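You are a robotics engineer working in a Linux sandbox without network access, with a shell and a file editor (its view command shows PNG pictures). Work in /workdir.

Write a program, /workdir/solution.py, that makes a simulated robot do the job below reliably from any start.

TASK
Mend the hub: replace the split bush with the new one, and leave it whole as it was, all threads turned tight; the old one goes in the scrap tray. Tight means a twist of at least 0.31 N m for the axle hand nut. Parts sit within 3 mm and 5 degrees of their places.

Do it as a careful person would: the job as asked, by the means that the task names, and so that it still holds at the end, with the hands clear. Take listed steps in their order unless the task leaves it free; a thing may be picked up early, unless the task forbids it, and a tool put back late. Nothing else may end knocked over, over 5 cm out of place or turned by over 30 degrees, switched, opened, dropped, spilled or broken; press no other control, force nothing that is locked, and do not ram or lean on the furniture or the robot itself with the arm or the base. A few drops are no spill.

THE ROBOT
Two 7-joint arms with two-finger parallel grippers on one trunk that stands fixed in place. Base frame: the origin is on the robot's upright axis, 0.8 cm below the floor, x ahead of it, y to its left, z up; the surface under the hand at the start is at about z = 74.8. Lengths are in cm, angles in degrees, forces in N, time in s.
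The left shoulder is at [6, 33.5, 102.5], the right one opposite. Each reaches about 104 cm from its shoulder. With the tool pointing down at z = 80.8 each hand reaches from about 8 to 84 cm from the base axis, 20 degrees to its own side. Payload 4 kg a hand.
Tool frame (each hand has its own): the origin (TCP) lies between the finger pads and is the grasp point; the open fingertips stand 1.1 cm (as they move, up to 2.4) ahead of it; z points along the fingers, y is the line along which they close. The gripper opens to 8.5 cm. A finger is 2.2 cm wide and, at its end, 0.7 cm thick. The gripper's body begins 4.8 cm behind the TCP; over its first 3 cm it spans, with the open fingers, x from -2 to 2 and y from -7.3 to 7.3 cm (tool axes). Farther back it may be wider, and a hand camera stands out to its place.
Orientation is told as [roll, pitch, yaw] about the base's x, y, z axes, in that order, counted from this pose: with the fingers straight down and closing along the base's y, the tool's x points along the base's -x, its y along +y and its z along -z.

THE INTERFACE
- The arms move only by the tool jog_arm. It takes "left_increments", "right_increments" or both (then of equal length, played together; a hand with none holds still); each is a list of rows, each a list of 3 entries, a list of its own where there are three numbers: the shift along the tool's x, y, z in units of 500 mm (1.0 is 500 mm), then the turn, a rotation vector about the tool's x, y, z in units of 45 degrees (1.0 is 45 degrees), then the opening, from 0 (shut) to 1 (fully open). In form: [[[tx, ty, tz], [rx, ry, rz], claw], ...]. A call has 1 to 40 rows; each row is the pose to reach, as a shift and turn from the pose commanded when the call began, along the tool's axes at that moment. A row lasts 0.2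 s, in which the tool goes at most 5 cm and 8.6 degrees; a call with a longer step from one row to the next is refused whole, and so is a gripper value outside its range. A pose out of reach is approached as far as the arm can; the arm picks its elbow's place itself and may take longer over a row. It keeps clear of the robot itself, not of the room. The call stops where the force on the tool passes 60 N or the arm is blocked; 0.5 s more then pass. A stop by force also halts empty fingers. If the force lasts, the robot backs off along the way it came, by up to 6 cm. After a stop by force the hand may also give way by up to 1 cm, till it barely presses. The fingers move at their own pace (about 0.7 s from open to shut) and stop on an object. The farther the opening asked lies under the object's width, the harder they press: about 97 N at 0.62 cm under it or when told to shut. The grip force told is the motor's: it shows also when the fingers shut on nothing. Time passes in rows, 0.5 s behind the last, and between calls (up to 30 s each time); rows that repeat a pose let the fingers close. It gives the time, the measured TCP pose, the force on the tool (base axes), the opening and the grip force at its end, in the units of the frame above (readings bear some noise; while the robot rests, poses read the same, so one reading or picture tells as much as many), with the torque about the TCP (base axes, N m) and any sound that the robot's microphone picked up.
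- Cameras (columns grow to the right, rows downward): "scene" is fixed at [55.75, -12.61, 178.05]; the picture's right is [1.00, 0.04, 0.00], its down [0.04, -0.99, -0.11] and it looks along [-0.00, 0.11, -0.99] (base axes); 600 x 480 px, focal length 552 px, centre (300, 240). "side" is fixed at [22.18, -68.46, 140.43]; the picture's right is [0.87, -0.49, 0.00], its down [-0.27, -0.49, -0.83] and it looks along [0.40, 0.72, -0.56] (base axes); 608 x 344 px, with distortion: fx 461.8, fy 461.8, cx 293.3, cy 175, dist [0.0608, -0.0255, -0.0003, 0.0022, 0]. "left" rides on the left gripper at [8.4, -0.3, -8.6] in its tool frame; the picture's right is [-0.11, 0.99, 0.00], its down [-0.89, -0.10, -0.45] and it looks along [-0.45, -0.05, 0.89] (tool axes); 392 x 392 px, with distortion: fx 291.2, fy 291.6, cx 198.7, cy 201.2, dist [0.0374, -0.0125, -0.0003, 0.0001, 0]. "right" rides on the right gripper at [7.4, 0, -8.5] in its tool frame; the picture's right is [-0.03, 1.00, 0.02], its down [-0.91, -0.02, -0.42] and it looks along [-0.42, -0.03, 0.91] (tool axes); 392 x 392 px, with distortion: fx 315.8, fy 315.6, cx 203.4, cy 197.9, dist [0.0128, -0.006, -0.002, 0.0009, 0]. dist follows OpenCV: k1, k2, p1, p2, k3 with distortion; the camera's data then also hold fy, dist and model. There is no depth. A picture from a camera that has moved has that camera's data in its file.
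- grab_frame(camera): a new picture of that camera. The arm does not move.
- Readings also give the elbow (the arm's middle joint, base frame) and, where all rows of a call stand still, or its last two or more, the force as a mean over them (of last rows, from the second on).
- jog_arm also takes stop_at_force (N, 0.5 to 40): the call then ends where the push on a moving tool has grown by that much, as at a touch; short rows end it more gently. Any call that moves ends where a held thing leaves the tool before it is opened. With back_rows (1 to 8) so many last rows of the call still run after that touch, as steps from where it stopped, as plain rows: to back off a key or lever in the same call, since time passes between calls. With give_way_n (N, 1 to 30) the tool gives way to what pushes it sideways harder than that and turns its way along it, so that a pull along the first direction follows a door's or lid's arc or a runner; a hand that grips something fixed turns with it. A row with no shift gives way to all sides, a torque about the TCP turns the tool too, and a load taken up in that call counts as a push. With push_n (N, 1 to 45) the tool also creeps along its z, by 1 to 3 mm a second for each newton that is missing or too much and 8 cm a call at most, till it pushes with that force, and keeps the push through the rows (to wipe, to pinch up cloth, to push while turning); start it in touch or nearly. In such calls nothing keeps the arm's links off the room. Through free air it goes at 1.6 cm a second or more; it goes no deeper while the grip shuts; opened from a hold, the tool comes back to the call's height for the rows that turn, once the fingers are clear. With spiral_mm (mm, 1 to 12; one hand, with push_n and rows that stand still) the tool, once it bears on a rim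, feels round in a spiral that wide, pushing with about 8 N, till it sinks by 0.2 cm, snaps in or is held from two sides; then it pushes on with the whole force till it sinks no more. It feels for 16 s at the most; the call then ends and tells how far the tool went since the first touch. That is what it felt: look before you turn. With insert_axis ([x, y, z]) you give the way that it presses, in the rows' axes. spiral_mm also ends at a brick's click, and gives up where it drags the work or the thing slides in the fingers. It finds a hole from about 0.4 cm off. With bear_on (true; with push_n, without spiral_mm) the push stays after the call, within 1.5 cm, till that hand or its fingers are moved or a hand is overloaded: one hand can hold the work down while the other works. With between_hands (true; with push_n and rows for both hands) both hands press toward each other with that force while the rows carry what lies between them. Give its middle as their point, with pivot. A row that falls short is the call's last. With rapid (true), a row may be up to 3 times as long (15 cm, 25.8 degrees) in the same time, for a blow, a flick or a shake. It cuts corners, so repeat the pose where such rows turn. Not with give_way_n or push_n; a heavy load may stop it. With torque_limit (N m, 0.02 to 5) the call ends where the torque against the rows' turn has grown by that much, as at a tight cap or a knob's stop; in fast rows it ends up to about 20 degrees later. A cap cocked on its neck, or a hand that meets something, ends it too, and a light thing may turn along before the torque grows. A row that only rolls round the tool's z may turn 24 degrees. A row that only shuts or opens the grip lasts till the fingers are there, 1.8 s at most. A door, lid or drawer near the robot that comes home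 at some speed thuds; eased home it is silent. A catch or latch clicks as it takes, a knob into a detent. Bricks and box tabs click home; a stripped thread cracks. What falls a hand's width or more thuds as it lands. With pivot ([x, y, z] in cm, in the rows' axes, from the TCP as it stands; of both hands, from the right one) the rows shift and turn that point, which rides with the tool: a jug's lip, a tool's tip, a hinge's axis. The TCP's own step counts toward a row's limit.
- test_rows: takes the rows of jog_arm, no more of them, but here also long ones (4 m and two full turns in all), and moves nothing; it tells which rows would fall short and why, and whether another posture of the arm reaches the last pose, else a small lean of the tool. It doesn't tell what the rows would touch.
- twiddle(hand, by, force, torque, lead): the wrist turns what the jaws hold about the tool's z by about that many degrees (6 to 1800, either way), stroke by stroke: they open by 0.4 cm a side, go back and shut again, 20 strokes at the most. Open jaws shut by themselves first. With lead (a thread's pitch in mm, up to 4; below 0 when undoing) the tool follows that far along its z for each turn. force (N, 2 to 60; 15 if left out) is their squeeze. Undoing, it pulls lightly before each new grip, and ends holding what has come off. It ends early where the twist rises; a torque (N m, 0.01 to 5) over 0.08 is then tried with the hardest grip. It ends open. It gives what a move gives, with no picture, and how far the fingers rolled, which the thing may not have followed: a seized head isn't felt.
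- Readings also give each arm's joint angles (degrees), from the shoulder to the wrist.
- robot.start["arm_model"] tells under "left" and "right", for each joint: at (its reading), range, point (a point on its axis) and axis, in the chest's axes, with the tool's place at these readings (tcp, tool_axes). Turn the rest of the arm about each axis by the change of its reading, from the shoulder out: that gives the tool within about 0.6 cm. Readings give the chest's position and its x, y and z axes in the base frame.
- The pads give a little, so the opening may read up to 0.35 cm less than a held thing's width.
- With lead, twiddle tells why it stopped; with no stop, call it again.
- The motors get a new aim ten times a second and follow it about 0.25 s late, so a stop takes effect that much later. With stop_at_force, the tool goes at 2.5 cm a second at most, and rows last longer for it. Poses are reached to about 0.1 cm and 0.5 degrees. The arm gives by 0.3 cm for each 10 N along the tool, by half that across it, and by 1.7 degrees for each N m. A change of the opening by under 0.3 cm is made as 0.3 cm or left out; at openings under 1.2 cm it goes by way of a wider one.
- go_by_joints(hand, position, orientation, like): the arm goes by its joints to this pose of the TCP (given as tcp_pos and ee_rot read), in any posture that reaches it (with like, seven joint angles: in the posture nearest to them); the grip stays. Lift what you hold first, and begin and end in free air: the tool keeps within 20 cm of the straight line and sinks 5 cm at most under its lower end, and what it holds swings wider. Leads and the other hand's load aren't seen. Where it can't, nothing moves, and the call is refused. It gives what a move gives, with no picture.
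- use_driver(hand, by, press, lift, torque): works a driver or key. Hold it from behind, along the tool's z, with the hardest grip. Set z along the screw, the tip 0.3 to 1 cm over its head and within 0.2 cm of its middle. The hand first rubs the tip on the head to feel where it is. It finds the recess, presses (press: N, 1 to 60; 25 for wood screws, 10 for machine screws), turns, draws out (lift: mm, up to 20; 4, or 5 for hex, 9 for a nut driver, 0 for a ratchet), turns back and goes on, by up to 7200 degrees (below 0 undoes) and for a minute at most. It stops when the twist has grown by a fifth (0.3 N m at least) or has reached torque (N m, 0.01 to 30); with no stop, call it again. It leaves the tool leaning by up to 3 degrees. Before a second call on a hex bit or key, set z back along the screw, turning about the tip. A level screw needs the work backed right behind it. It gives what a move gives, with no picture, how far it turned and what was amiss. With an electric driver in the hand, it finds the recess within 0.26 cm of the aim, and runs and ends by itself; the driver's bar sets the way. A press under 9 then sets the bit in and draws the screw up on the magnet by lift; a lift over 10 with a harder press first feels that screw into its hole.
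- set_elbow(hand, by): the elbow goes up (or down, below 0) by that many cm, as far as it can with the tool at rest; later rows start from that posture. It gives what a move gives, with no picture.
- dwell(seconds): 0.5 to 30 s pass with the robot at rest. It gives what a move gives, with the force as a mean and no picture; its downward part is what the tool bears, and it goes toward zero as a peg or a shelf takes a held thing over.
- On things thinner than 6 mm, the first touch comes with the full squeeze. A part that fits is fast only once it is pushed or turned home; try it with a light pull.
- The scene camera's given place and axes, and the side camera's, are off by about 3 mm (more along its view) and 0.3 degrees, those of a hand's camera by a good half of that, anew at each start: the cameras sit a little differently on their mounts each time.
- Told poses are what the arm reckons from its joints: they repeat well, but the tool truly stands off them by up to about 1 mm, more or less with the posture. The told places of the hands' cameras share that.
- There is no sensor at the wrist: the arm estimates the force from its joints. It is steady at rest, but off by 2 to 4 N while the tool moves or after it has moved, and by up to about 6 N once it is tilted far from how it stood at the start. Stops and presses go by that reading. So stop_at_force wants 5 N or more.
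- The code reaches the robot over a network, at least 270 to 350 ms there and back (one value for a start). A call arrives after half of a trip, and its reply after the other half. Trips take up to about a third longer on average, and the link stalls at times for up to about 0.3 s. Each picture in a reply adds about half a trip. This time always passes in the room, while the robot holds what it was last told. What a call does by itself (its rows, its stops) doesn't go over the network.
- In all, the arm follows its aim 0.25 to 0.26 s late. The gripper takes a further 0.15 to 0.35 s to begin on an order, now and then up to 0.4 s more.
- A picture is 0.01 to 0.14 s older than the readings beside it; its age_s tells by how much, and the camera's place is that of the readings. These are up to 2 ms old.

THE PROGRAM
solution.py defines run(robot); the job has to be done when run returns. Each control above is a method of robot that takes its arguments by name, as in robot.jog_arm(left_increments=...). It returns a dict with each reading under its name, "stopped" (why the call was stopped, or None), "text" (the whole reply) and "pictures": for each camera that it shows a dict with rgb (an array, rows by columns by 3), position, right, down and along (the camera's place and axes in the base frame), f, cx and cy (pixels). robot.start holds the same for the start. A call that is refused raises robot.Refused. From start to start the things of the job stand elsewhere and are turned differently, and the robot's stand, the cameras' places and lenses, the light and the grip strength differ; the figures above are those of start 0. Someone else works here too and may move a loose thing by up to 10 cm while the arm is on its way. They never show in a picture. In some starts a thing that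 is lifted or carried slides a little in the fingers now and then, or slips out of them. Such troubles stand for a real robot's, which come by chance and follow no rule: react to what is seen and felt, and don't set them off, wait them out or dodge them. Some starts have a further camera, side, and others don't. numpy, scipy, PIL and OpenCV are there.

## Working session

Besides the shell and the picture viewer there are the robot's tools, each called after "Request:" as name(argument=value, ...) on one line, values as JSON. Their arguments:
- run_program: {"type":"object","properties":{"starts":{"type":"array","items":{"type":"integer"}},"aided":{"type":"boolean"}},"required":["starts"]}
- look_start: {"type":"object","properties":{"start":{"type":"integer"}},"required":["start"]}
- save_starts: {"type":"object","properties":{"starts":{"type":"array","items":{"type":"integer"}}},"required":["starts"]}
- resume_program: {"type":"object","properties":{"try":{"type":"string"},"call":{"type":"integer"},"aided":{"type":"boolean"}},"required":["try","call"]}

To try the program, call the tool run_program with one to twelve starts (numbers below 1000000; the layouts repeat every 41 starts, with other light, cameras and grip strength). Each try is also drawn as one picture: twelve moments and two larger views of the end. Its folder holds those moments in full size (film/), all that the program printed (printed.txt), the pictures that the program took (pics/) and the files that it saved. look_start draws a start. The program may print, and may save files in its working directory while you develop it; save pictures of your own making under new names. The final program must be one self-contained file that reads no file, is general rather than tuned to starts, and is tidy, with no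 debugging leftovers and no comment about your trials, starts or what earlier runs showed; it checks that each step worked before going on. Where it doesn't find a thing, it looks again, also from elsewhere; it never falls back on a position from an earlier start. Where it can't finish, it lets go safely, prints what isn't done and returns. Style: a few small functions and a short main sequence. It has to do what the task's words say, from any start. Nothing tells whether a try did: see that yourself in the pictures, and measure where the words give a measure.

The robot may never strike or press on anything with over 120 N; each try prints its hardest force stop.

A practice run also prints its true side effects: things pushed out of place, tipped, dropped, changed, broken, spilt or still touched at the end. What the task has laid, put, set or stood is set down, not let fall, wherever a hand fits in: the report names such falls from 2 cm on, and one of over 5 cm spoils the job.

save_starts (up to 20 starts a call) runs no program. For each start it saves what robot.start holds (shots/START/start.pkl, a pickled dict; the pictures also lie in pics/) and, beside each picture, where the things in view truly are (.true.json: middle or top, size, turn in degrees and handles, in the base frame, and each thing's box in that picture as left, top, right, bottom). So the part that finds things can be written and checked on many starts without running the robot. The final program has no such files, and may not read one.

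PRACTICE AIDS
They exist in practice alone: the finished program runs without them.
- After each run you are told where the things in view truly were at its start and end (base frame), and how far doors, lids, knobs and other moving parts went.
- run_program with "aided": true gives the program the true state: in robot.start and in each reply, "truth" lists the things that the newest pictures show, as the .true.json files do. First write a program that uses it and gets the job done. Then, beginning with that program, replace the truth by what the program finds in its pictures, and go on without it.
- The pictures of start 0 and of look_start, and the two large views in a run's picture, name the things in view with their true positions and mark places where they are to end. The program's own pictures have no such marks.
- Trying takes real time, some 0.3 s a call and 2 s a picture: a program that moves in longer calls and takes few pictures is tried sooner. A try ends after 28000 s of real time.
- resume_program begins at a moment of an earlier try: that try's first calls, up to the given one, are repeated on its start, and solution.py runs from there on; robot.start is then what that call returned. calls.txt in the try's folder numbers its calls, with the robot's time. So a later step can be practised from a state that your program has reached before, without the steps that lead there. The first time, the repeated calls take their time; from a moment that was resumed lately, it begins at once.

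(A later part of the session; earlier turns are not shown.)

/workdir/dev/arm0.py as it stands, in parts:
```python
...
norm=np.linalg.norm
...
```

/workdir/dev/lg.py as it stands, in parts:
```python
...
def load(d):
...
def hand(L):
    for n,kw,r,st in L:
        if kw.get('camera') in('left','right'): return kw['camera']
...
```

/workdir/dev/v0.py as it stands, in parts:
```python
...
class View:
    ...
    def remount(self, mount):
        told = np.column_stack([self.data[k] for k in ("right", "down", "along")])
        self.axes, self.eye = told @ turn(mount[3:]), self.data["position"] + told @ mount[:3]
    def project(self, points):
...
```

View /workdir/pics/a.png

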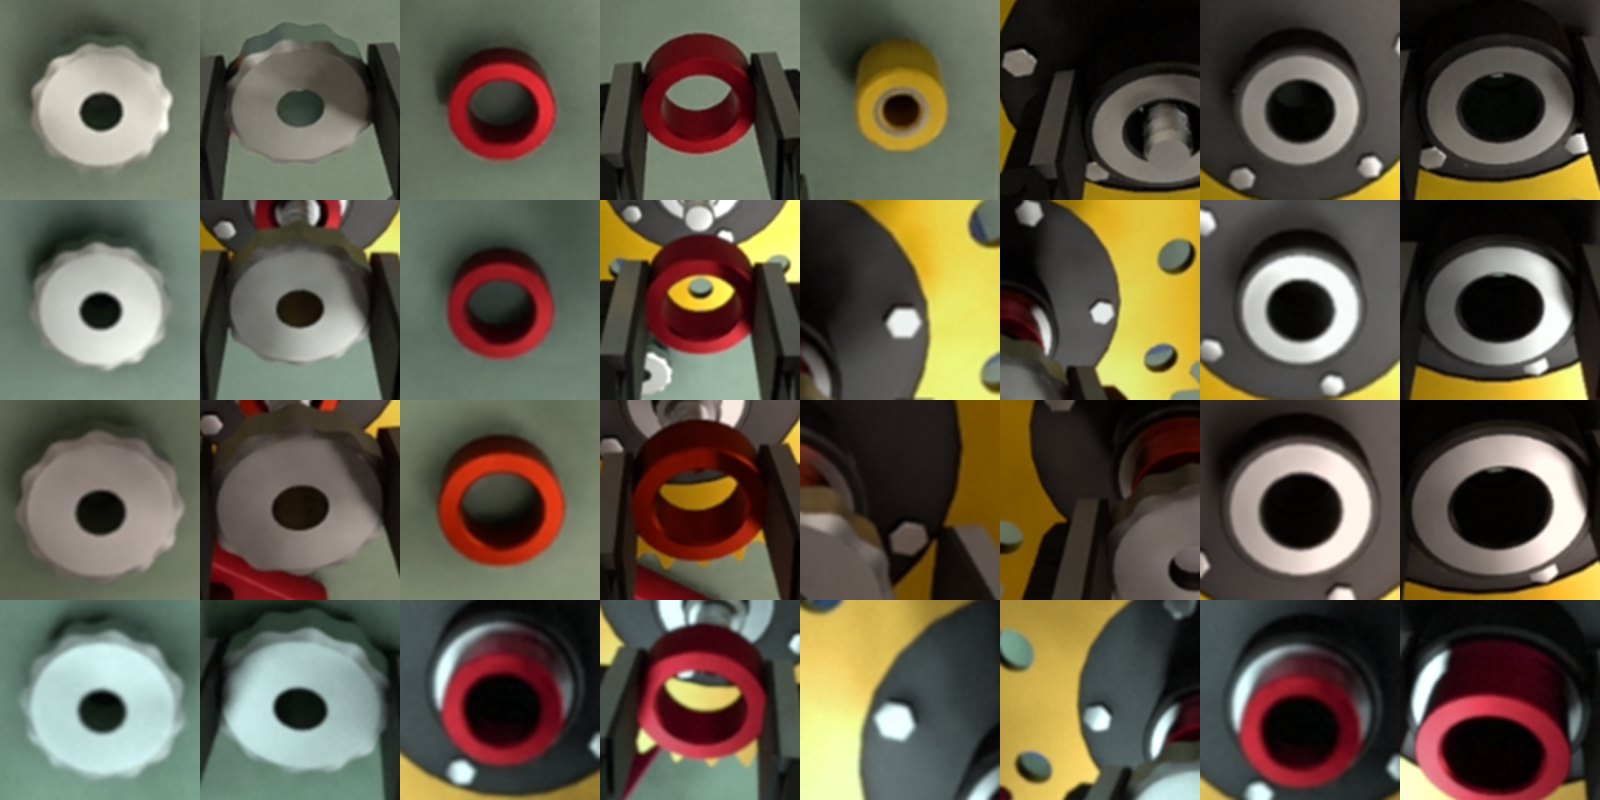

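```bash
cd /workdir; cat > src/1_geometry.py <<'E'
"""Mend the rear hub: strip it, swap the split bush for the new one and build it up again.

The arm nearest to the hub does the work. The fixed camera gives rough places; exact ones come
from fitting the parts' circular edges in the hand camera's pictures. Units: cm, degrees, N.
"""
from typing import NamedTuple

import cv2
import numpy as np
from numpy.linalg import norm
from scipy import ndimage
from scipy.optimize import least_squares
from scipy.spatial.transform import Rotation

AHEAD, ACROSS, UP = np.eye(3)
TOOL_AXES = np.diag([-1.0, 1.0, -1.0])  # of a hand with no roll, pitch or yaw
FULL_OPENING = 8.5
HAND_LENGTH = 30.95  # wrist to TCP
REACH = 73.0  # shoulder to wrist
ROUGH_TABLE_HEIGHT = 74.0  # only aims the first look
TIGHTENING_TORQUE = 0.6  # N m; at least 0.31 is asked for

# The hub's proportions. Heights count from the table; all are multiplied by the measured scale.
SEAT_CIRCLE, HOLE_CIRCLE, DISC_RADIUS, SPROCKET_RADIUS, FLANGE_RADIUS = 4.09, 7.0, 4.77, 9.1, 6.2
FLANGE_TOP, PLATE_TOP, THREAD_MOUTH, AXLE_TOP = 4.2, 6.4, 10.7, 12.0
THREAD_PITCH = 0.175
TRAY_SIZE, TRAY_FLOOR, TRAY_RIM = (9.6, 12.4), 0.4, 2.9

# Hue ranges.
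YELLOW, BROWN, RED = (30, 72), (8, 55), (-35, 20)


class Trouble(Exception):
    """A step has not worked."""


class Retry(Trouble):
    """A part was missed, lost or badly held: it has to be found and taken again."""


# ---------------------------------------------------------------- geometry

def turn(vector):
    return Rotation.from_rotvec(vector, degrees=True).as_matrix()


def wrap(angle, period=360):
    return (angle + period / 2) % period - period / 2


def bearing(vector):
    return np.degrees(np.arctan2(vector[1], vector[0]))


def direction(angle):
    angle = np.radians(angle)
    return np.stack([np.cos(angle), np.sin(angle), 0 * angle], -1)


def apart(a, b):
    """Distance as seen from above."""
    return norm((a - b)[..., :2], axis=-1)


def at_height(point, z):
    return np.array([point[0], point[1], z])


def level_grid(centre, half, cell):
    steps = np.arange(-round(half / cell), round(half / cell) + 1) * cell
    return centre + steps[:, None, None] * AHEAD + steps[None, :, None] * ACROSS


class Pose(NamedTuple):
    """Place and attitude of a part's foot or of the TCP; upright is the identity."""
    pos: np.ndarray
    rot: np.ndarray = np.eye(3)

    def __matmul__(self, other):
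        return Pose(self.apply(other.pos), self.rot @ other.rot)

    def apply(self, points):
        return points @ self.rot.T + self.pos

    def inverse(self):
        return Pose(-self.pos @ self.rot, self.rot.T)

    def raised(self, height):
        return Pose(self.pos + height * UP, self.rot)

    def nudged(self, change):
        return self @ Pose(change[:3], turn(change[3:]))

    @property
    def lean(self):
        axis = np.cross(UP, self.rot[:, 2])
        return axis / max(norm(axis), 1e-9) * np.degrees(np.arctan2(norm(axis), self.rot[2, 2]))

    @property
    def yaw(self):
        return bearing((turn(-self.lean) @ self.rot)[:, 0])


def upright(pos, yaw=0.0):
    return Pose(pos, turn(yaw * UP))


def circle(radius, height, centre=np.zeros(3), count=40):
    """Rows of a point and its tangent."""
    angles = np.arange(count) * 360 / count
    return np.hstack([centre + radius * direction(angles) + height * UP, direction(angles + 90)])


def placed(outline, pose, scale):
    return np.hstack([pose.apply(outline[:, :3] * scale), outline[:, 3:] @ pose.rot.T])


class Part:
    """A round part: radius where it is gripped, height, height of its foot on the hub,
    height of the fingertips over its foot, and the circular edges on its top."""

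    def __init__(self, name, hue, radius, height, seat, grip, rings, more=()):
        self.name, self.hue, self.radius, self.height = name, hue, radius, height
        self.seat, self.grip, self.rings = seat, grip, rings
        self.outline = np.vstack([circle(ring, height) for ring in rings] + list(more))


PLATE = 2.6  # the sprocket's face over the ends of its pins
SPROCKET = Part("sprocket", YELLOW, 2.15, 4.6, 3.8, PLATE + 0.25, (1.13, 1.9),
                [circle(DISC_RADIUS, PLATE + 0.03, count=60)]
                + [circle(0.68, PLATE, HOLE_CIRCLE * direction(a), 20) for a in range(18, 360, 36)])
NUT = Part("hand nut", None, 2.07, 1.7, 9.8, 0.2, (0.62, 1.8))
SPACER = Part("spacer", RED, 1.58, 1.4, 8.4, 0.2, (1.1, 1.55))
OLD_BUSH = Part("split bush", BROWN, 1.28, 2.6, 2.8, 0.8, (0.56, 0.76, 1.25))
NEW_BUSH = Part("new bush", YELLOW, 1.28, 2.6, 2.8, 0.8, (0.56, 0.76, 1.25))


E
cat > src/2_vision.py <<'E'
# ---------------------------------------------------------------- vision

class View:
    """One picture with its camera; mount is a correction (shift, turn) to the camera's told place."""

    def __init__(self, picture, mount=np.zeros(6)):
        self.data = picture
        self.rgb = cv2.GaussianBlur(picture["rgb"].astype(np.float32), (0, 0), 0.6)
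        self.remount(mount)

    def remount(self, mount):
        told = np.column_stack([self.data[key] for key in ("right", "down", "along")])
        self.axes, self.eye = told @ turn(mount[3:]), self.data["position"] + told @ mount[:3]

    def project(self, points):
        data, local = self.data, (points - self.eye) @ self.axes
        x, y = np.moveaxis(np.clip(local[..., :2] / np.maximum(local[..., 2:], 1e-3), -1.2, 1.2), -1, 0)
        k1, k2, p1, p2, k3 = data.get("dist", np.zeros(5))
        r2 = x * x + y * y
        gain = 1 + r2 * (k1 + r2 * (k2 + r2 * k3))
        u = x * gain + 2 * p1 * x * y + p2 * (r2 + 2 * x * x)
        v = y * gain + 2 * p2 * x * y + p1 * (r2 + 2 * y * y)
        return np.stack([data["f"] * u + data["cx"], data.get("fy", data["f"]) * v + data["cy"]], -1) - 0.5

    def sample(self, pixels):
        """Colours at a 2-D array of pixels; NaN outside the picture."""
        pixels = pixels.astype(np.float32)
        colours = cv2.remap(self.rgb, pixels, None, cv2.INTER_LINEAR)
        colours[((pixels < 0) | (pixels > np.array(self.rgb.shape[1::-1]) - 1)).any(-1)] = np.nan
        return colours

    def colours(self, points):
        return self.sample(self.project(points).reshape(len(points), -1, 2)).reshape(points.shape)

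    def edges(self, outline, span):
        """The best edge within span pixels across each outline point: pixel, normal and weight."""
        pixels = self.project(outline[:, :3])
        along = self.project(outline[:, :3] + 0.01 * outline[:, 3:]) - pixels
        normals = along[:, ::-1] * [1, -1] / (norm(along, axis=1, keepdims=True) + 1e-9)
        steps = np.arange(-span - 1, span + 1.1, 0.5)
        profiles = self.sample(pixels[:, None] + steps[:, None] * normals[:, None])
        slope = np.nan_to_num(norm(profiles[:, 2:] - profiles[:, :-2], axis=2))
        before, here, after, steps = slope[:, :-2], slope[:, 1:-1], slope[:, 2:], steps[2:-2]
        peaks = here * (here >= np.maximum(before, after))
        best = np.arange(len(pixels)), np.argmax(np.sqrt(peaks) * np.exp(-0.5 * (steps / span) ** 2), axis=1)
        fine = 0.25 * (before - after)[best] / np.minimum((before - 2 * here + after)[best], -1e-6)
        shift = steps[best[1]] + np.clip(fine, -0.25, 0.25)
        return pixels + shift[:, None] * normals, normals, np.clip((peaks[best] - 2) / 6, 0, 1)


def has_hue(colours, hues, saturation=0.4):
    hsv = cv2.cvtColor(np.nan_to_num(colours).reshape(-1, 1, 3), cv2.COLOR_RGB2HSV).reshape(colours.shape)
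    return ((hsv[..., 0] - hues[0]) % 360 < hues[1] - hues[0]) & (hsv[..., 1] > saturation) & (hsv[..., 2] > 25)


def fit_edges(views, outline_for, spreads, spans=(4, 2, 2)):
    """Finds the numbers, near zero by their spreads, for which outline_for lies on the pictures' edges.
    Also gives the share of the outline that does."""
    spreads = np.array(spreads, float)
    free, numbers = spreads > 0, np.zeros(len(spreads))

    def misses(values):
        numbers[free] = values
        points = outline_for(numbers)[:, :3]
        return ((np.vstack([view.project(points) for view in views]) - pixels) * normals).sum(1)

    def cost(values):
        miss = misses(values)
        robust = np.sign(miss) * span / 5 * np.sqrt(np.log1p((5 * miss / span) ** 2))
        return np.concatenate([weights * robust, values / spreads[free]])

    for span in spans:
        outline = outline_for(numbers)
        pixels, normals, weights = map(np.concatenate, zip(*[view.edges(outline, span) for view in views]))
        left = misses(least_squares(cost, numbers[free], max_nfev=15).x)
    return numbers, np.mean(weights * (abs(left) < 0.8))


def fit_pose(views, outline, pose, scale, spreads, spans=(4, 2, 2)):
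    """Refines a pose; spreads tell how far it may shift along and turn about its own axes."""
    change, share = fit_edges(views, lambda c: placed(outline, pose.nudged(c), scale), spreads, spans)
    return pose.nudged(change), share


def match_rings(view, centre, half, radii, cell=0.07):
    """Level places round centre, and how well level rings of these radii show at each."""
    grid = level_grid(centre, half + max(radii), cell)
    slope_x, slope_y = np.nan_to_num(np.gradient(view.colours(grid), axis=(0, 1)))
    edges = ((slope_x + 1j * slope_y) ** 2).sum(-1)
    edges /= abs(edges) + 20
    offsets = level_grid(np.zeros(3), max(radii) + 2 * cell, cell) @ [1, 1j, 0]
    bands = [np.exp(-((abs(offsets) - radius) / cell) ** 2) for radius in radii]
    kernel = sum(band / band.sum() for band in bands) / len(bands) * np.exp(2j * np.angle(offsets))
    score = sum(cv2.filter2D(part(edges).copy(), -1, part(kernel).copy()) for part in (np.real, np.imag))
    return grid, score * (apart(grid, centre) <= half)


def best_places(grid, score, spacing, least, count):
    """The highest peaks of a score, best first; spacing is in cells."""
    peaks = (score == ndimage.maximum_filter(score, spacing)) & (score > least)
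    return grid[peaks][np.argsort(-score[peaks])[:count]]


def patches(grid, mask, least, most):
    """The points of each connected patch of a mask whose area lies in a range, largest first."""
    labels, count = ndimage.label(mask)
    areas = np.bincount(labels.ravel())[1:] * apart(grid[0, 0], grid[0, 1]) ** 2
    return [grid[labels == k + 1] for k in np.argsort(-areas) if least < areas[k] < most]


def sprocket_sightings(view, grid):
    """Places in a level grid where a yellow ring as large as the sprocket shows."""
    cell = apart(grid[0, 0], grid[0, 1])
    radius = norm(level_grid(np.zeros(3), 13, cell), axis=-1)
    zones = [(radius > 5.3) & (radius < 8), radius < 4, (radius > 10.5) & (radius < 13)]
    kernel = sum(sign * zone / zone.sum() for sign, zone in zip((1, -1, -1), zones))
    score = cv2.filter2D(has_hue(view.colours(grid), YELLOW, 0.33).astype(float), -1, kernel)
    return best_places(grid, score, round(15 / cell), 0.3, 2)


def sprocket_yaw(view, centre, scale):
    """The bearing of a pin, from the ten holes and the five bolt heads round the centre of the face."""
    angles = np.arange(360)
    holes = ~has_hue(view.colours(centre + scale * HOLE_CIRCLE * direction(angles)), YELLOW, 0.25)
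    yaw = np.degrees(np.angle((holes * np.exp(10j * np.radians(angles))).sum())) / 10 + 18

    def bolt_brightness(first):
        heads = centre + scale * (SEAT_CIRCLE * direction(first + 72 * np.arange(5)) + 0.25 * UP)
        return np.sort(np.nan_to_num(view.colours(heads)).min(1))[1:4].sum()

    return max(yaw, yaw + 36, key=bolt_brightness)


def see_sprocket(view, foot, scales):
    """Pose and scale of a sprocket that stands about level near foot, or None."""
    face = foot + np.mean(scales) * PLATE * UP
    for rough in sprocket_sightings(view, level_grid(face, 25, 0.25)):
        matches = [(*match_rings(view, rough, 2.5, [scale * DISC_RADIUS]), scale) for scale in scales]
        grid, score, scale = max(matches, key=lambda match: match[1].max())
        centre = grid.reshape(-1, 3)[score.argmax()]
        pose = upright(centre - scale * PLATE * UP, sprocket_yaw(view, centre, scale))
        pose, share = fit_pose([view], SPROCKET.outline, pose, scale, [1, 1, 1, 5, 5, 5], (8, 6, 4, 2, 2))
        if share > 0.45:
            return pose, scale
    return None


def bare_table(view, grid, hub):
    """Where in the grid the picture shows the table top that lies round the hub."""
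    logs = np.log(cv2.GaussianBlur(np.nan_to_num(view.colours(grid)), (0, 0), 1) + 8)
    around = (abs(apart(grid, hub) - 20) < 6) & (logs.min(-1) > 3)
    change = logs - np.median(logs[around], axis=0)
    tint = norm(change - change.mean(-1, keepdims=True), axis=-1)
    bare = ndimage.binary_opening((tint < 0.075) & (abs(change.mean(-1)) < 0.45), iterations=2)
    return ndimage.binary_propagation(bare & around, mask=bare)


E
cat src/1_geometry.py src/2_vision.py > dev/sol.py; cat > /tmp/f.py <<'E'
import sys,json,pickle; sys.path.insert(0,'dev')
from sol import *
ims=[]
for i in range(40):
    s=pickle.load(open(f'shots/{i}/start.pkl','rb')); v=View(s['pictures']['scene'])
    T={t['name']:t for t in json.load(open(f'shots/{i}/pics/000_scene.true.json'))['things']}
    c=np.array(T['axle hand nut']['centre'])
    g=level_grid(np.array([60,0,74+6.4]),80,.5)
    P=sprocket_sightings(v,g); P2=sprocket_sightings(View(s['pictures']['side']),g)
    print(i,apart(P,c).round(1),apart(P2,c).round(1),end='; ')
    g=level_grid(at_height(c,T['bush']['foot_top_z'][0]),48,.5); b=bare_table(v,g,c); col=np.nan_to_num(v.colours(g))
    im=col.copy(); im[b]=im[b]*.5+[0,0,120]; im[has_hue(col,YELLOW)]=[255,255,0]; im[has_hue(col,RED)]=[255,0,0]
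    ims.append(im[::-1,::-1,::-1].astype(np.uint8))
cv2.imwrite('pics/a.png',np.vstack([np.hstack(ims[r*8:r*8+8]) for r in range(5)]))
from lg import load,hand
import time
for st in ('29','28','7','1','4','5'):
    L=load('009_start'+st); h=hand(L); t=[t for t in L[0][2]['truth'] if t['name']=='pinned sprocket'][0]
    for i in (5,11):
        t0=time.time(); r=see_sprocket(View(L[i][2]['pictures'][h]),at_height(t['centre'],77.8)+[1,1,0],np.arange(.84,1.17,.02))
        print(st,i,r and ((r[0].pos-t['centre'])[:2].round(2),round(wrap(r[0].yaw-t['yaw']+90,72),1),round(r[1],2)),round(time.time()-t0,2))
E
python3 /tmp/f.py
```

```text
0 [0.9] [1.1]; 1 [1.6 1.2] [1.3]; 2 [0.7] [1.6]; 3 [0.5] [0.6]; 4 [0.4] [0.7]; 5 [1.  1.2] [1.  1.2]; 6 [1.5] [0.8 1.1]; 7 [0.4] [2.]; 8 [0.7] [0.8]; 9 [0.7] [0.9]; 10 [0.6] [1.2]; 11 [0.8] [0.9]; 12 [0.1] [0.6]; 13 [1.4] [0.9]; 14 [0.8 0.7] [0.6]; 15 [0.5] [ 0.2 49.4]; 16 [0.6] [1.]; 17 [0.5] [1.7]; 18 [1.1] [0.6]; 19 [1.2] [0.9]; 20 [0.1] [0.4]; 21 [1.2 0.8] [1.3 1.1]; 22 [0.6] [0.1]; 23 [0.8] [0.4]; 24 [1.4] [0.4]; 25 [0.9] [2.1]; 26 [0.2 0.5] [0.9]; 27 [0.9] [1.4]; 28 [0.7] [1.]; 29 [0.1 0.6] [0.1]; 30 [1.] [0.5]; 31 [0.1] [1.7]; 32 [0.6] [ 1.  44.5]; 33 [0.8 0.2] [0.6]; 34 [0.9 0.5] [0.7]; 35 [1.1] [0.4]; 36 [0.7] [1.4]; 37 [0.5] [0.1]; 38 [0.4 0.8] [0.4]; 39 [1.2] [0.8]; 29 5 (array([-0.08,  0.37]), np.float64(-0.2), np.float64(0.96)) 0.29
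29 11 (array([-0.09,  0.32]), np.float64(-0.3), np.float64(0.96)) 0.27
28 5 (array([0.17, 0.01]), np.float64(-0.4), np.float64(1.02)) 0.29
28 11 (array([0.24, 0.03]), np.float64(-0.4), np.float64(1.02)) 0.28
7 5 (array([-0.27, -0.05]), np.float64(-0.3), np.float64(1.14)) 0.27
7 11 (array([-0.63, -0.17]), np.float64(-0.4), np.float64(1.16)) 0.26
1 5 (array([-0.23,  0.  ]), np.float64(-0.4), np.float64(1.06)) 0.28
1 11 (array([-0.49,  0.1 ]), np.float64(-0.4), np.float64(1.08)) 0.27
4 5 (array([0.1 , 0.14]), np.float64(-0.1), np.float64(0.92)) 0.27
4 11 (array([0.32, 0.14]), np.float64(-0.1), np.float64(0.9)) 0.26
5 5 (array([0.12, 0.17]), np.float64(0.0), np.float64(1.0)) 0.29
5 11 (array([0.16, 0.21]), np.float64(0.0), np.float64(1.0)) 0.27
```

View /workdir/pics/a.png

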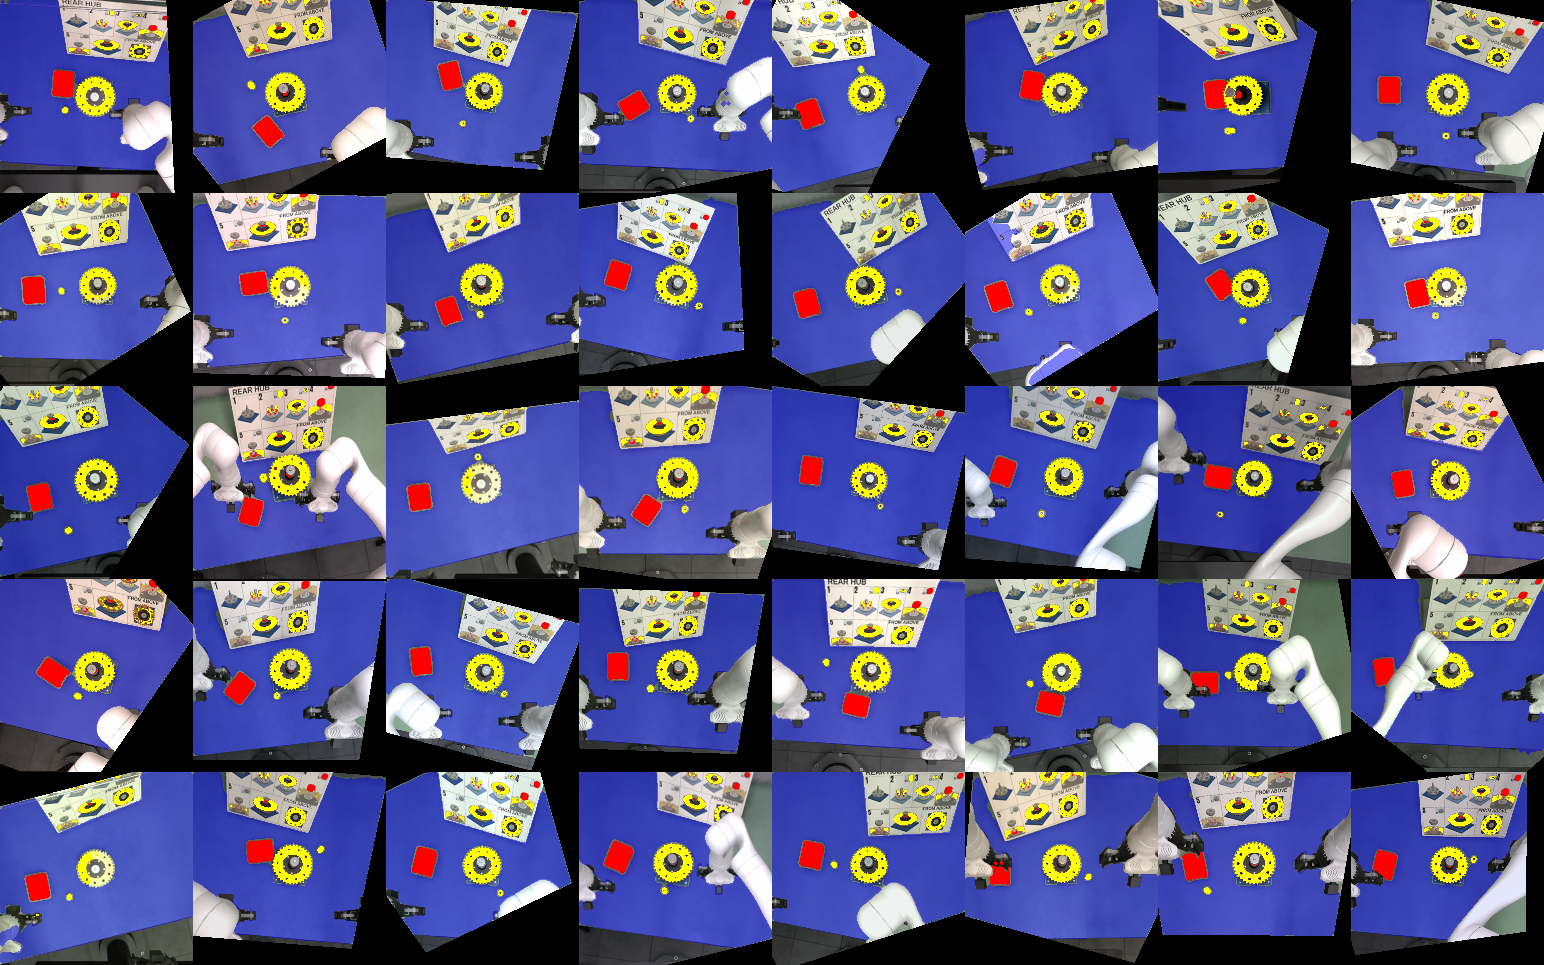

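```bash
cd /workdir && ls . src dev runs && cat src/1_geometry.py src/2_vision.py
```

```text
.:
dev
pics
runs
shots
solution.py
src
start0

dev:
aided.py
arm0.py
base.py
e1.py
e2.py
e3.py
e4.py
e5.py
e6.py
lg.py
logwrap.py
mont.py
sol.py
track.py
v0.py

runs:
003_start0
004_start0
005_start0
006_start0
007_start0
008_start0
009_start1
009_start28
009_start29
009_start4
009_start5
009_start7
010_start28

src:
1_geometry.py
2_vision.py
"""Mend the rear hub: strip it, swap the split bush for the new one and build it up again.

The arm nearest to the hub does the work. The fixed camera gives rough places; exact ones come
from fitting the parts' circular edges in the hand camera's pictures. Units: cm, degrees, N.
"""
from typing import NamedTuple

import cv2
import numpy as np
from numpy.linalg import norm
from scipy import ndimage
from scipy.optimize import least_squares
from scipy.spatial.transform import Rotation

AHEAD, ACROSS, UP = np.eye(3)
TOOL_AXES = np.diag([-1.0, 1.0, -1.0])  # of a hand with no roll, pitch or yaw
FULL_OPENING = 8.5
HAND_LENGTH = 30.95  # wrist to TCP
REACH = 73.0  # shoulder to wrist
ROUGH_TABLE_HEIGHT = 74.0  # only aims the first look
TIGHTENING_TORQUE = 0.6  # N m; at least 0.31 is asked for

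# The hub's proportions. Heights count from the table; all are multiplied by the measured scale.
SEAT_CIRCLE, HOLE_CIRCLE, DISC_RADIUS, SPROCKET_RADIUS, FLANGE_RADIUS = 4.09, 7.0, 4.77, 9.1, 6.2
FLANGE_TOP, PLATE_TOP, THREAD_MOUTH, AXLE_TOP = 4.2, 6.4, 10.7, 12.0
THREAD_PITCH = 0.175
TRAY_SIZE, TRAY_FLOOR, TRAY_RIM = (9.6, 12.4), 0.4, 2.9

# Hue ranges.
YELLOW, BROWN, RED = (30, 72), (8, 55), (-35, 20)


class Trouble(Exception):
    """A step has not worked."""


class Retry(Trouble):
    """A part was missed, lost or badly held: it has to be found and taken again."""


# ---------------------------------------------------------------- geometry

def turn(vector):
    return Rotation.from_rotvec(vector, degrees=True).as_matrix()


def wrap(angle, period=360):
    return (angle + period / 2) % period - period / 2


def bearing(vector):
    return np.degrees(np.arctan2(vector[1], vector[0]))


def direction(angle):
    angle = np.radians(angle)
    return np.stack([np.cos(angle), np.sin(angle), 0 * angle], -1)


def apart(a, b):
    """Distance as seen from above."""
    return norm((a - b)[..., :2], axis=-1)


def at_height(point, z):
    return np.array([point[0], point[1], z])


def level_grid(centre, half, cell):
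    steps = np.arange(-round(half / cell), round(half / cell) + 1) * cell
    return centre + steps[:, None, None] * AHEAD + steps[None, :, None] * ACROSS


class Pose(NamedTuple):
    """Place and attitude of a part's foot or of the TCP; upright is the identity."""
    pos: np.ndarray
    rot: np.ndarray = np.eye(3)

    def __matmul__(self, other):
        return Pose(self.apply(other.pos), self.rot @ other.rot)

    def apply(self, points):
        return points @ self.rot.T + self.pos

    def inverse(self):
        return Pose(-self.pos @ self.rot, self.rot.T)

    def raised(self, height):
        return Pose(self.pos + height * UP, self.rot)

    def nudged(self, change):
        return self @ Pose(change[:3], turn(change[3:]))

    @property
    def lean(self):
        axis = np.cross(UP, self.rot[:, 2])
        return axis / max(norm(axis), 1e-9) * np.degrees(np.arctan2(norm(axis), self.rot[2, 2]))

    @property
    def yaw(self):
        return bearing((turn(-self.lean) @ self.rot)[:, 0])


def upright(pos, yaw=0.0):
    return Pose(pos, turn(yaw * UP))


def circle(radius, height, centre=np.zeros(3), count=40):
    """Rows of a point and its tangent."""
    angles = np.arange(count) * 360 / count
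    return np.hstack([centre + radius * direction(angles) + height * UP, direction(angles + 90)])


def placed(outline, pose, scale):
    return np.hstack([pose.apply(outline[:, :3] * scale), outline[:, 3:] @ pose.rot.T])


class Part:
    """A round part: radius where it is gripped, height, height of its foot on the hub,
    height of the fingertips over its foot, and the circular edges on its top."""

    def __init__(self, name, hue, radius, height, seat, grip, rings, more=()):
        self.name, self.hue, self.radius, self.height = name, hue, radius, height
        self.seat, self.grip, self.rings = seat, grip, rings
        self.outline = np.vstack([circle(ring, height) for ring in rings] + list(more))


PLATE = 2.6  # the sprocket's face over the ends of its pins
SPROCKET = Part("sprocket", YELLOW, 2.15, 4.6, 3.8, PLATE + 0.25, (1.13, 1.9),
                [circle(DISC_RADIUS, PLATE + 0.03, count=60)]
                + [circle(0.68, PLATE, HOLE_CIRCLE * direction(a), 20) for a in range(18, 360, 36)])
NUT = Part("hand nut", None, 2.07, 1.7, 9.8, 0.2, (0.62, 1.8))
SPACER = Part("spacer", RED, 1.58, 1.4, 8.4, 0.2, (1.1, 1.55))
OLD_BUSH = Part("split bush", BROWN, 1.28, 2.6, 2.8, 0.8, (0.56, 0.76, 1.25))
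NEW_BUSH = Part("new bush", YELLOW, 1.28, 2.6, 2.8, 0.8, (0.56, 0.76, 1.25))


# ---------------------------------------------------------------- vision

class View:
    """One picture with its camera; mount is a correction (shift, turn) to the camera's told place."""

    def __init__(self, picture, mount=np.zeros(6)):
        self.data = picture
        self.rgb = cv2.GaussianBlur(picture["rgb"].astype(np.float32), (0, 0), 0.6)
        self.remount(mount)

    def remount(self, mount):
        told = np.column_stack([self.data[key] for key in ("right", "down", "along")])
        self.axes, self.eye = told @ turn(mount[3:]), self.data["position"] + told @ mount[:3]

    def project(self, points):
        data, local = self.data, (points - self.eye) @ self.axes
        x, y = np.moveaxis(np.clip(local[..., :2] / np.maximum(local[..., 2:], 1e-3), -1.2, 1.2), -1, 0)
        k1, k2, p1, p2, k3 = data.get("dist", np.zeros(5))
        r2 = x * x + y * y
        gain = 1 + r2 * (k1 + r2 * (k2 + r2 * k3))
        u = x * gain + 2 * p1 * x * y + p2 * (r2 + 2 * x * x)
        v = y * gain + 2 * p2 * x * y + p1 * (r2 + 2 * y * y)
        return np.stack([data["f"] * u + data["cx"], data.get("fy", data["f"]) * v + data["cy"]], -1) - 0.5

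    def sample(self, pixels):
        """Colours at a 2-D array of pixels; NaN outside the picture."""
        pixels = pixels.astype(np.float32)
        colours = cv2.remap(self.rgb, pixels, None, cv2.INTER_LINEAR)
        colours[((pixels < 0) | (pixels > np.array(self.rgb.shape[1::-1]) - 1)).any(-1)] = np.nan
        return colours

    def colours(self, points):
        return self.sample(self.project(points).reshape(len(points), -1, 2)).reshape(points.shape)

    def edges(self, outline, span):
        """The best edge within span pixels across each outline point: pixel, normal and weight."""
        pixels = self.project(outline[:, :3])
        along = self.project(outline[:, :3] + 0.01 * outline[:, 3:]) - pixels
        normals = along[:, ::-1] * [1, -1] / (norm(along, axis=1, keepdims=True) + 1e-9)
        steps = np.arange(-span - 1, span + 1.1, 0.5)
        profiles = self.sample(pixels[:, None] + steps[:, None] * normals[:, None])
        slope = np.nan_to_num(norm(profiles[:, 2:] - profiles[:, :-2], axis=2))
        before, here, after, steps = slope[:, :-2], slope[:, 1:-1], slope[:, 2:], steps[2:-2]
        peaks = here * (here >= np.maximum(before, after))
        best = np.arange(len(pixels)), np.argmax(np.sqrt(peaks) * np.exp(-0.5 * (steps / span) ** 2), axis=1)
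        fine = 0.25 * (before - after)[best] / np.minimum((before - 2 * here + after)[best], -1e-6)
        shift = steps[best[1]] + np.clip(fine, -0.25, 0.25)
        return pixels + shift[:, None] * normals, normals, np.clip((peaks[best] - 2) / 6, 0, 1)


def has_hue(colours, hues, saturation=0.4):
    hsv = cv2.cvtColor(np.nan_to_num(colours).reshape(-1, 1, 3), cv2.COLOR_RGB2HSV).reshape(colours.shape)
    return ((hsv[..., 0] - hues[0]) % 360 < hues[1] - hues[0]) & (hsv[..., 1] > saturation) & (hsv[..., 2] > 25)


def fit_edges(views, outline_for, spreads, spans=(4, 2, 2)):
    """Finds the numbers, near zero by their spreads, for which outline_for lies on the pictures' edges.
    Also gives the share of the outline that does."""
    spreads = np.array(spreads, float)
    free, numbers = spreads > 0, np.zeros(len(spreads))

    def misses(values):
        numbers[free] = values
        points = outline_for(numbers)[:, :3]
        return ((np.vstack([view.project(points) for view in views]) - pixels) * normals).sum(1)

    def cost(values):
        miss = misses(values)
        robust = np.sign(miss) * span / 5 * np.sqrt(np.log1p((5 * miss / span) ** 2))
        return np.concatenate([weights * robust, values / spreads[free]])

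    for span in spans:
        outline = outline_for(numbers)
        pixels, normals, weights = map(np.concatenate, zip(*[view.edges(outline, span) for view in views]))
        left = misses(least_squares(cost, numbers[free], max_nfev=15).x)
    return numbers, np.mean(weights * (abs(left) < 0.8))


def fit_pose(views, outline, pose, scale, spreads, spans=(4, 2, 2)):
    """Refines a pose; spreads tell how far it may shift along and turn about its own axes."""
    change, share = fit_edges(views, lambda c: placed(outline, pose.nudged(c), scale), spreads, spans)
    return pose.nudged(change), share


def match_rings(view, centre, half, radii, cell=0.07):
    """Level places round centre, and how well level rings of these radii show at each."""
    grid = level_grid(centre, half + max(radii), cell)
    slope_x, slope_y = np.nan_to_num(np.gradient(view.colours(grid), axis=(0, 1)))
    edges = ((slope_x + 1j * slope_y) ** 2).sum(-1)
    edges /= abs(edges) + 20
    offsets = level_grid(np.zeros(3), max(radii) + 2 * cell, cell) @ [1, 1j, 0]
    bands = [np.exp(-((abs(offsets) - radius) / cell) ** 2) for radius in radii]
    kernel = sum(band / band.sum() for band in bands) / len(bands) * np.exp(2j * np.angle(offsets))
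    score = sum(cv2.filter2D(part(edges).copy(), -1, part(kernel).copy()) for part in (np.real, np.imag))
    return grid, score * (apart(grid, centre) <= half)


def best_places(grid, score, spacing, least, count):
    """The highest peaks of a score, best first; spacing is in cells."""
    peaks = (score == ndimage.maximum_filter(score, spacing)) & (score > least)
    return grid[peaks][np.argsort(-score[peaks])[:count]]


def patches(grid, mask, least, most):
    """The points of each connected patch of a mask whose area lies in a range, largest first."""
    labels, count = ndimage.label(mask)
    areas = np.bincount(labels.ravel())[1:] * apart(grid[0, 0], grid[0, 1]) ** 2
    return [grid[labels == k + 1] for k in np.argsort(-areas) if least < areas[k] < most]


def sprocket_sightings(view, grid):
    """Places in a level grid where a yellow ring as large as the sprocket shows."""
    cell = apart(grid[0, 0], grid[0, 1])
    radius = norm(level_grid(np.zeros(3), 13, cell), axis=-1)
    zones = [(radius > 5.3) & (radius < 8), radius < 4, (radius > 10.5) & (radius < 13)]
    kernel = sum(sign * zone / zone.sum() for sign, zone in zip((1, -1, -1), zones))
    score = cv2.filter2D(has_hue(view.colours(grid), YELLOW, 0.33).astype(float), -1, kernel)
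    return best_places(grid, score, round(15 / cell), 0.3, 2)


def sprocket_yaw(view, centre, scale):
    """The bearing of a pin, from the ten holes and the five bolt heads round the centre of the face."""
    angles = np.arange(360)
    holes = ~has_hue(view.colours(centre + scale * HOLE_CIRCLE * direction(angles)), YELLOW, 0.25)
    yaw = np.degrees(np.angle((holes * np.exp(10j * np.radians(angles))).sum())) / 10 + 18

    def bolt_brightness(first):
        heads = centre + scale * (SEAT_CIRCLE * direction(first + 72 * np.arange(5)) + 0.25 * UP)
        return np.sort(np.nan_to_num(view.colours(heads)).min(1))[1:4].sum()

    return max(yaw, yaw + 36, key=bolt_brightness)


def see_sprocket(view, foot, scales):
    """Pose and scale of a sprocket that stands about level near foot, or None."""
    face = foot + np.mean(scales) * PLATE * UP
    for rough in sprocket_sightings(view, level_grid(face, 25, 0.25)):
        matches = [(*match_rings(view, rough, 2.5, [scale * DISC_RADIUS]), scale) for scale in scales]
        grid, score, scale = max(matches, key=lambda match: match[1].max())
        centre = grid.reshape(-1, 3)[score.argmax()]
        pose = upright(centre - scale * PLATE * UP, sprocket_yaw(view, centre, scale))
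        pose, share = fit_pose([view], SPROCKET.outline, pose, scale, [1, 1, 1, 5, 5, 5], (8, 6, 4, 2, 2))
        if share > 0.45:
            return pose, scale
    return None


def bare_table(view, grid, hub):
    """Where in the grid the picture shows the table top that lies round the hub."""
    logs = np.log(cv2.GaussianBlur(np.nan_to_num(view.colours(grid)), (0, 0), 1) + 8)
    around = (abs(apart(grid, hub) - 20) < 6) & (logs.min(-1) > 3)
    change = logs - np.median(logs[around], axis=0)
    tint = norm(change - change.mean(-1, keepdims=True), axis=-1)
    bare = ndimage.binary_opening((tint < 0.075) & (abs(change.mean(-1)) < 0.45), iterations=2)
    return ndimage.binary_propagation(bare & around, mask=bare)
```

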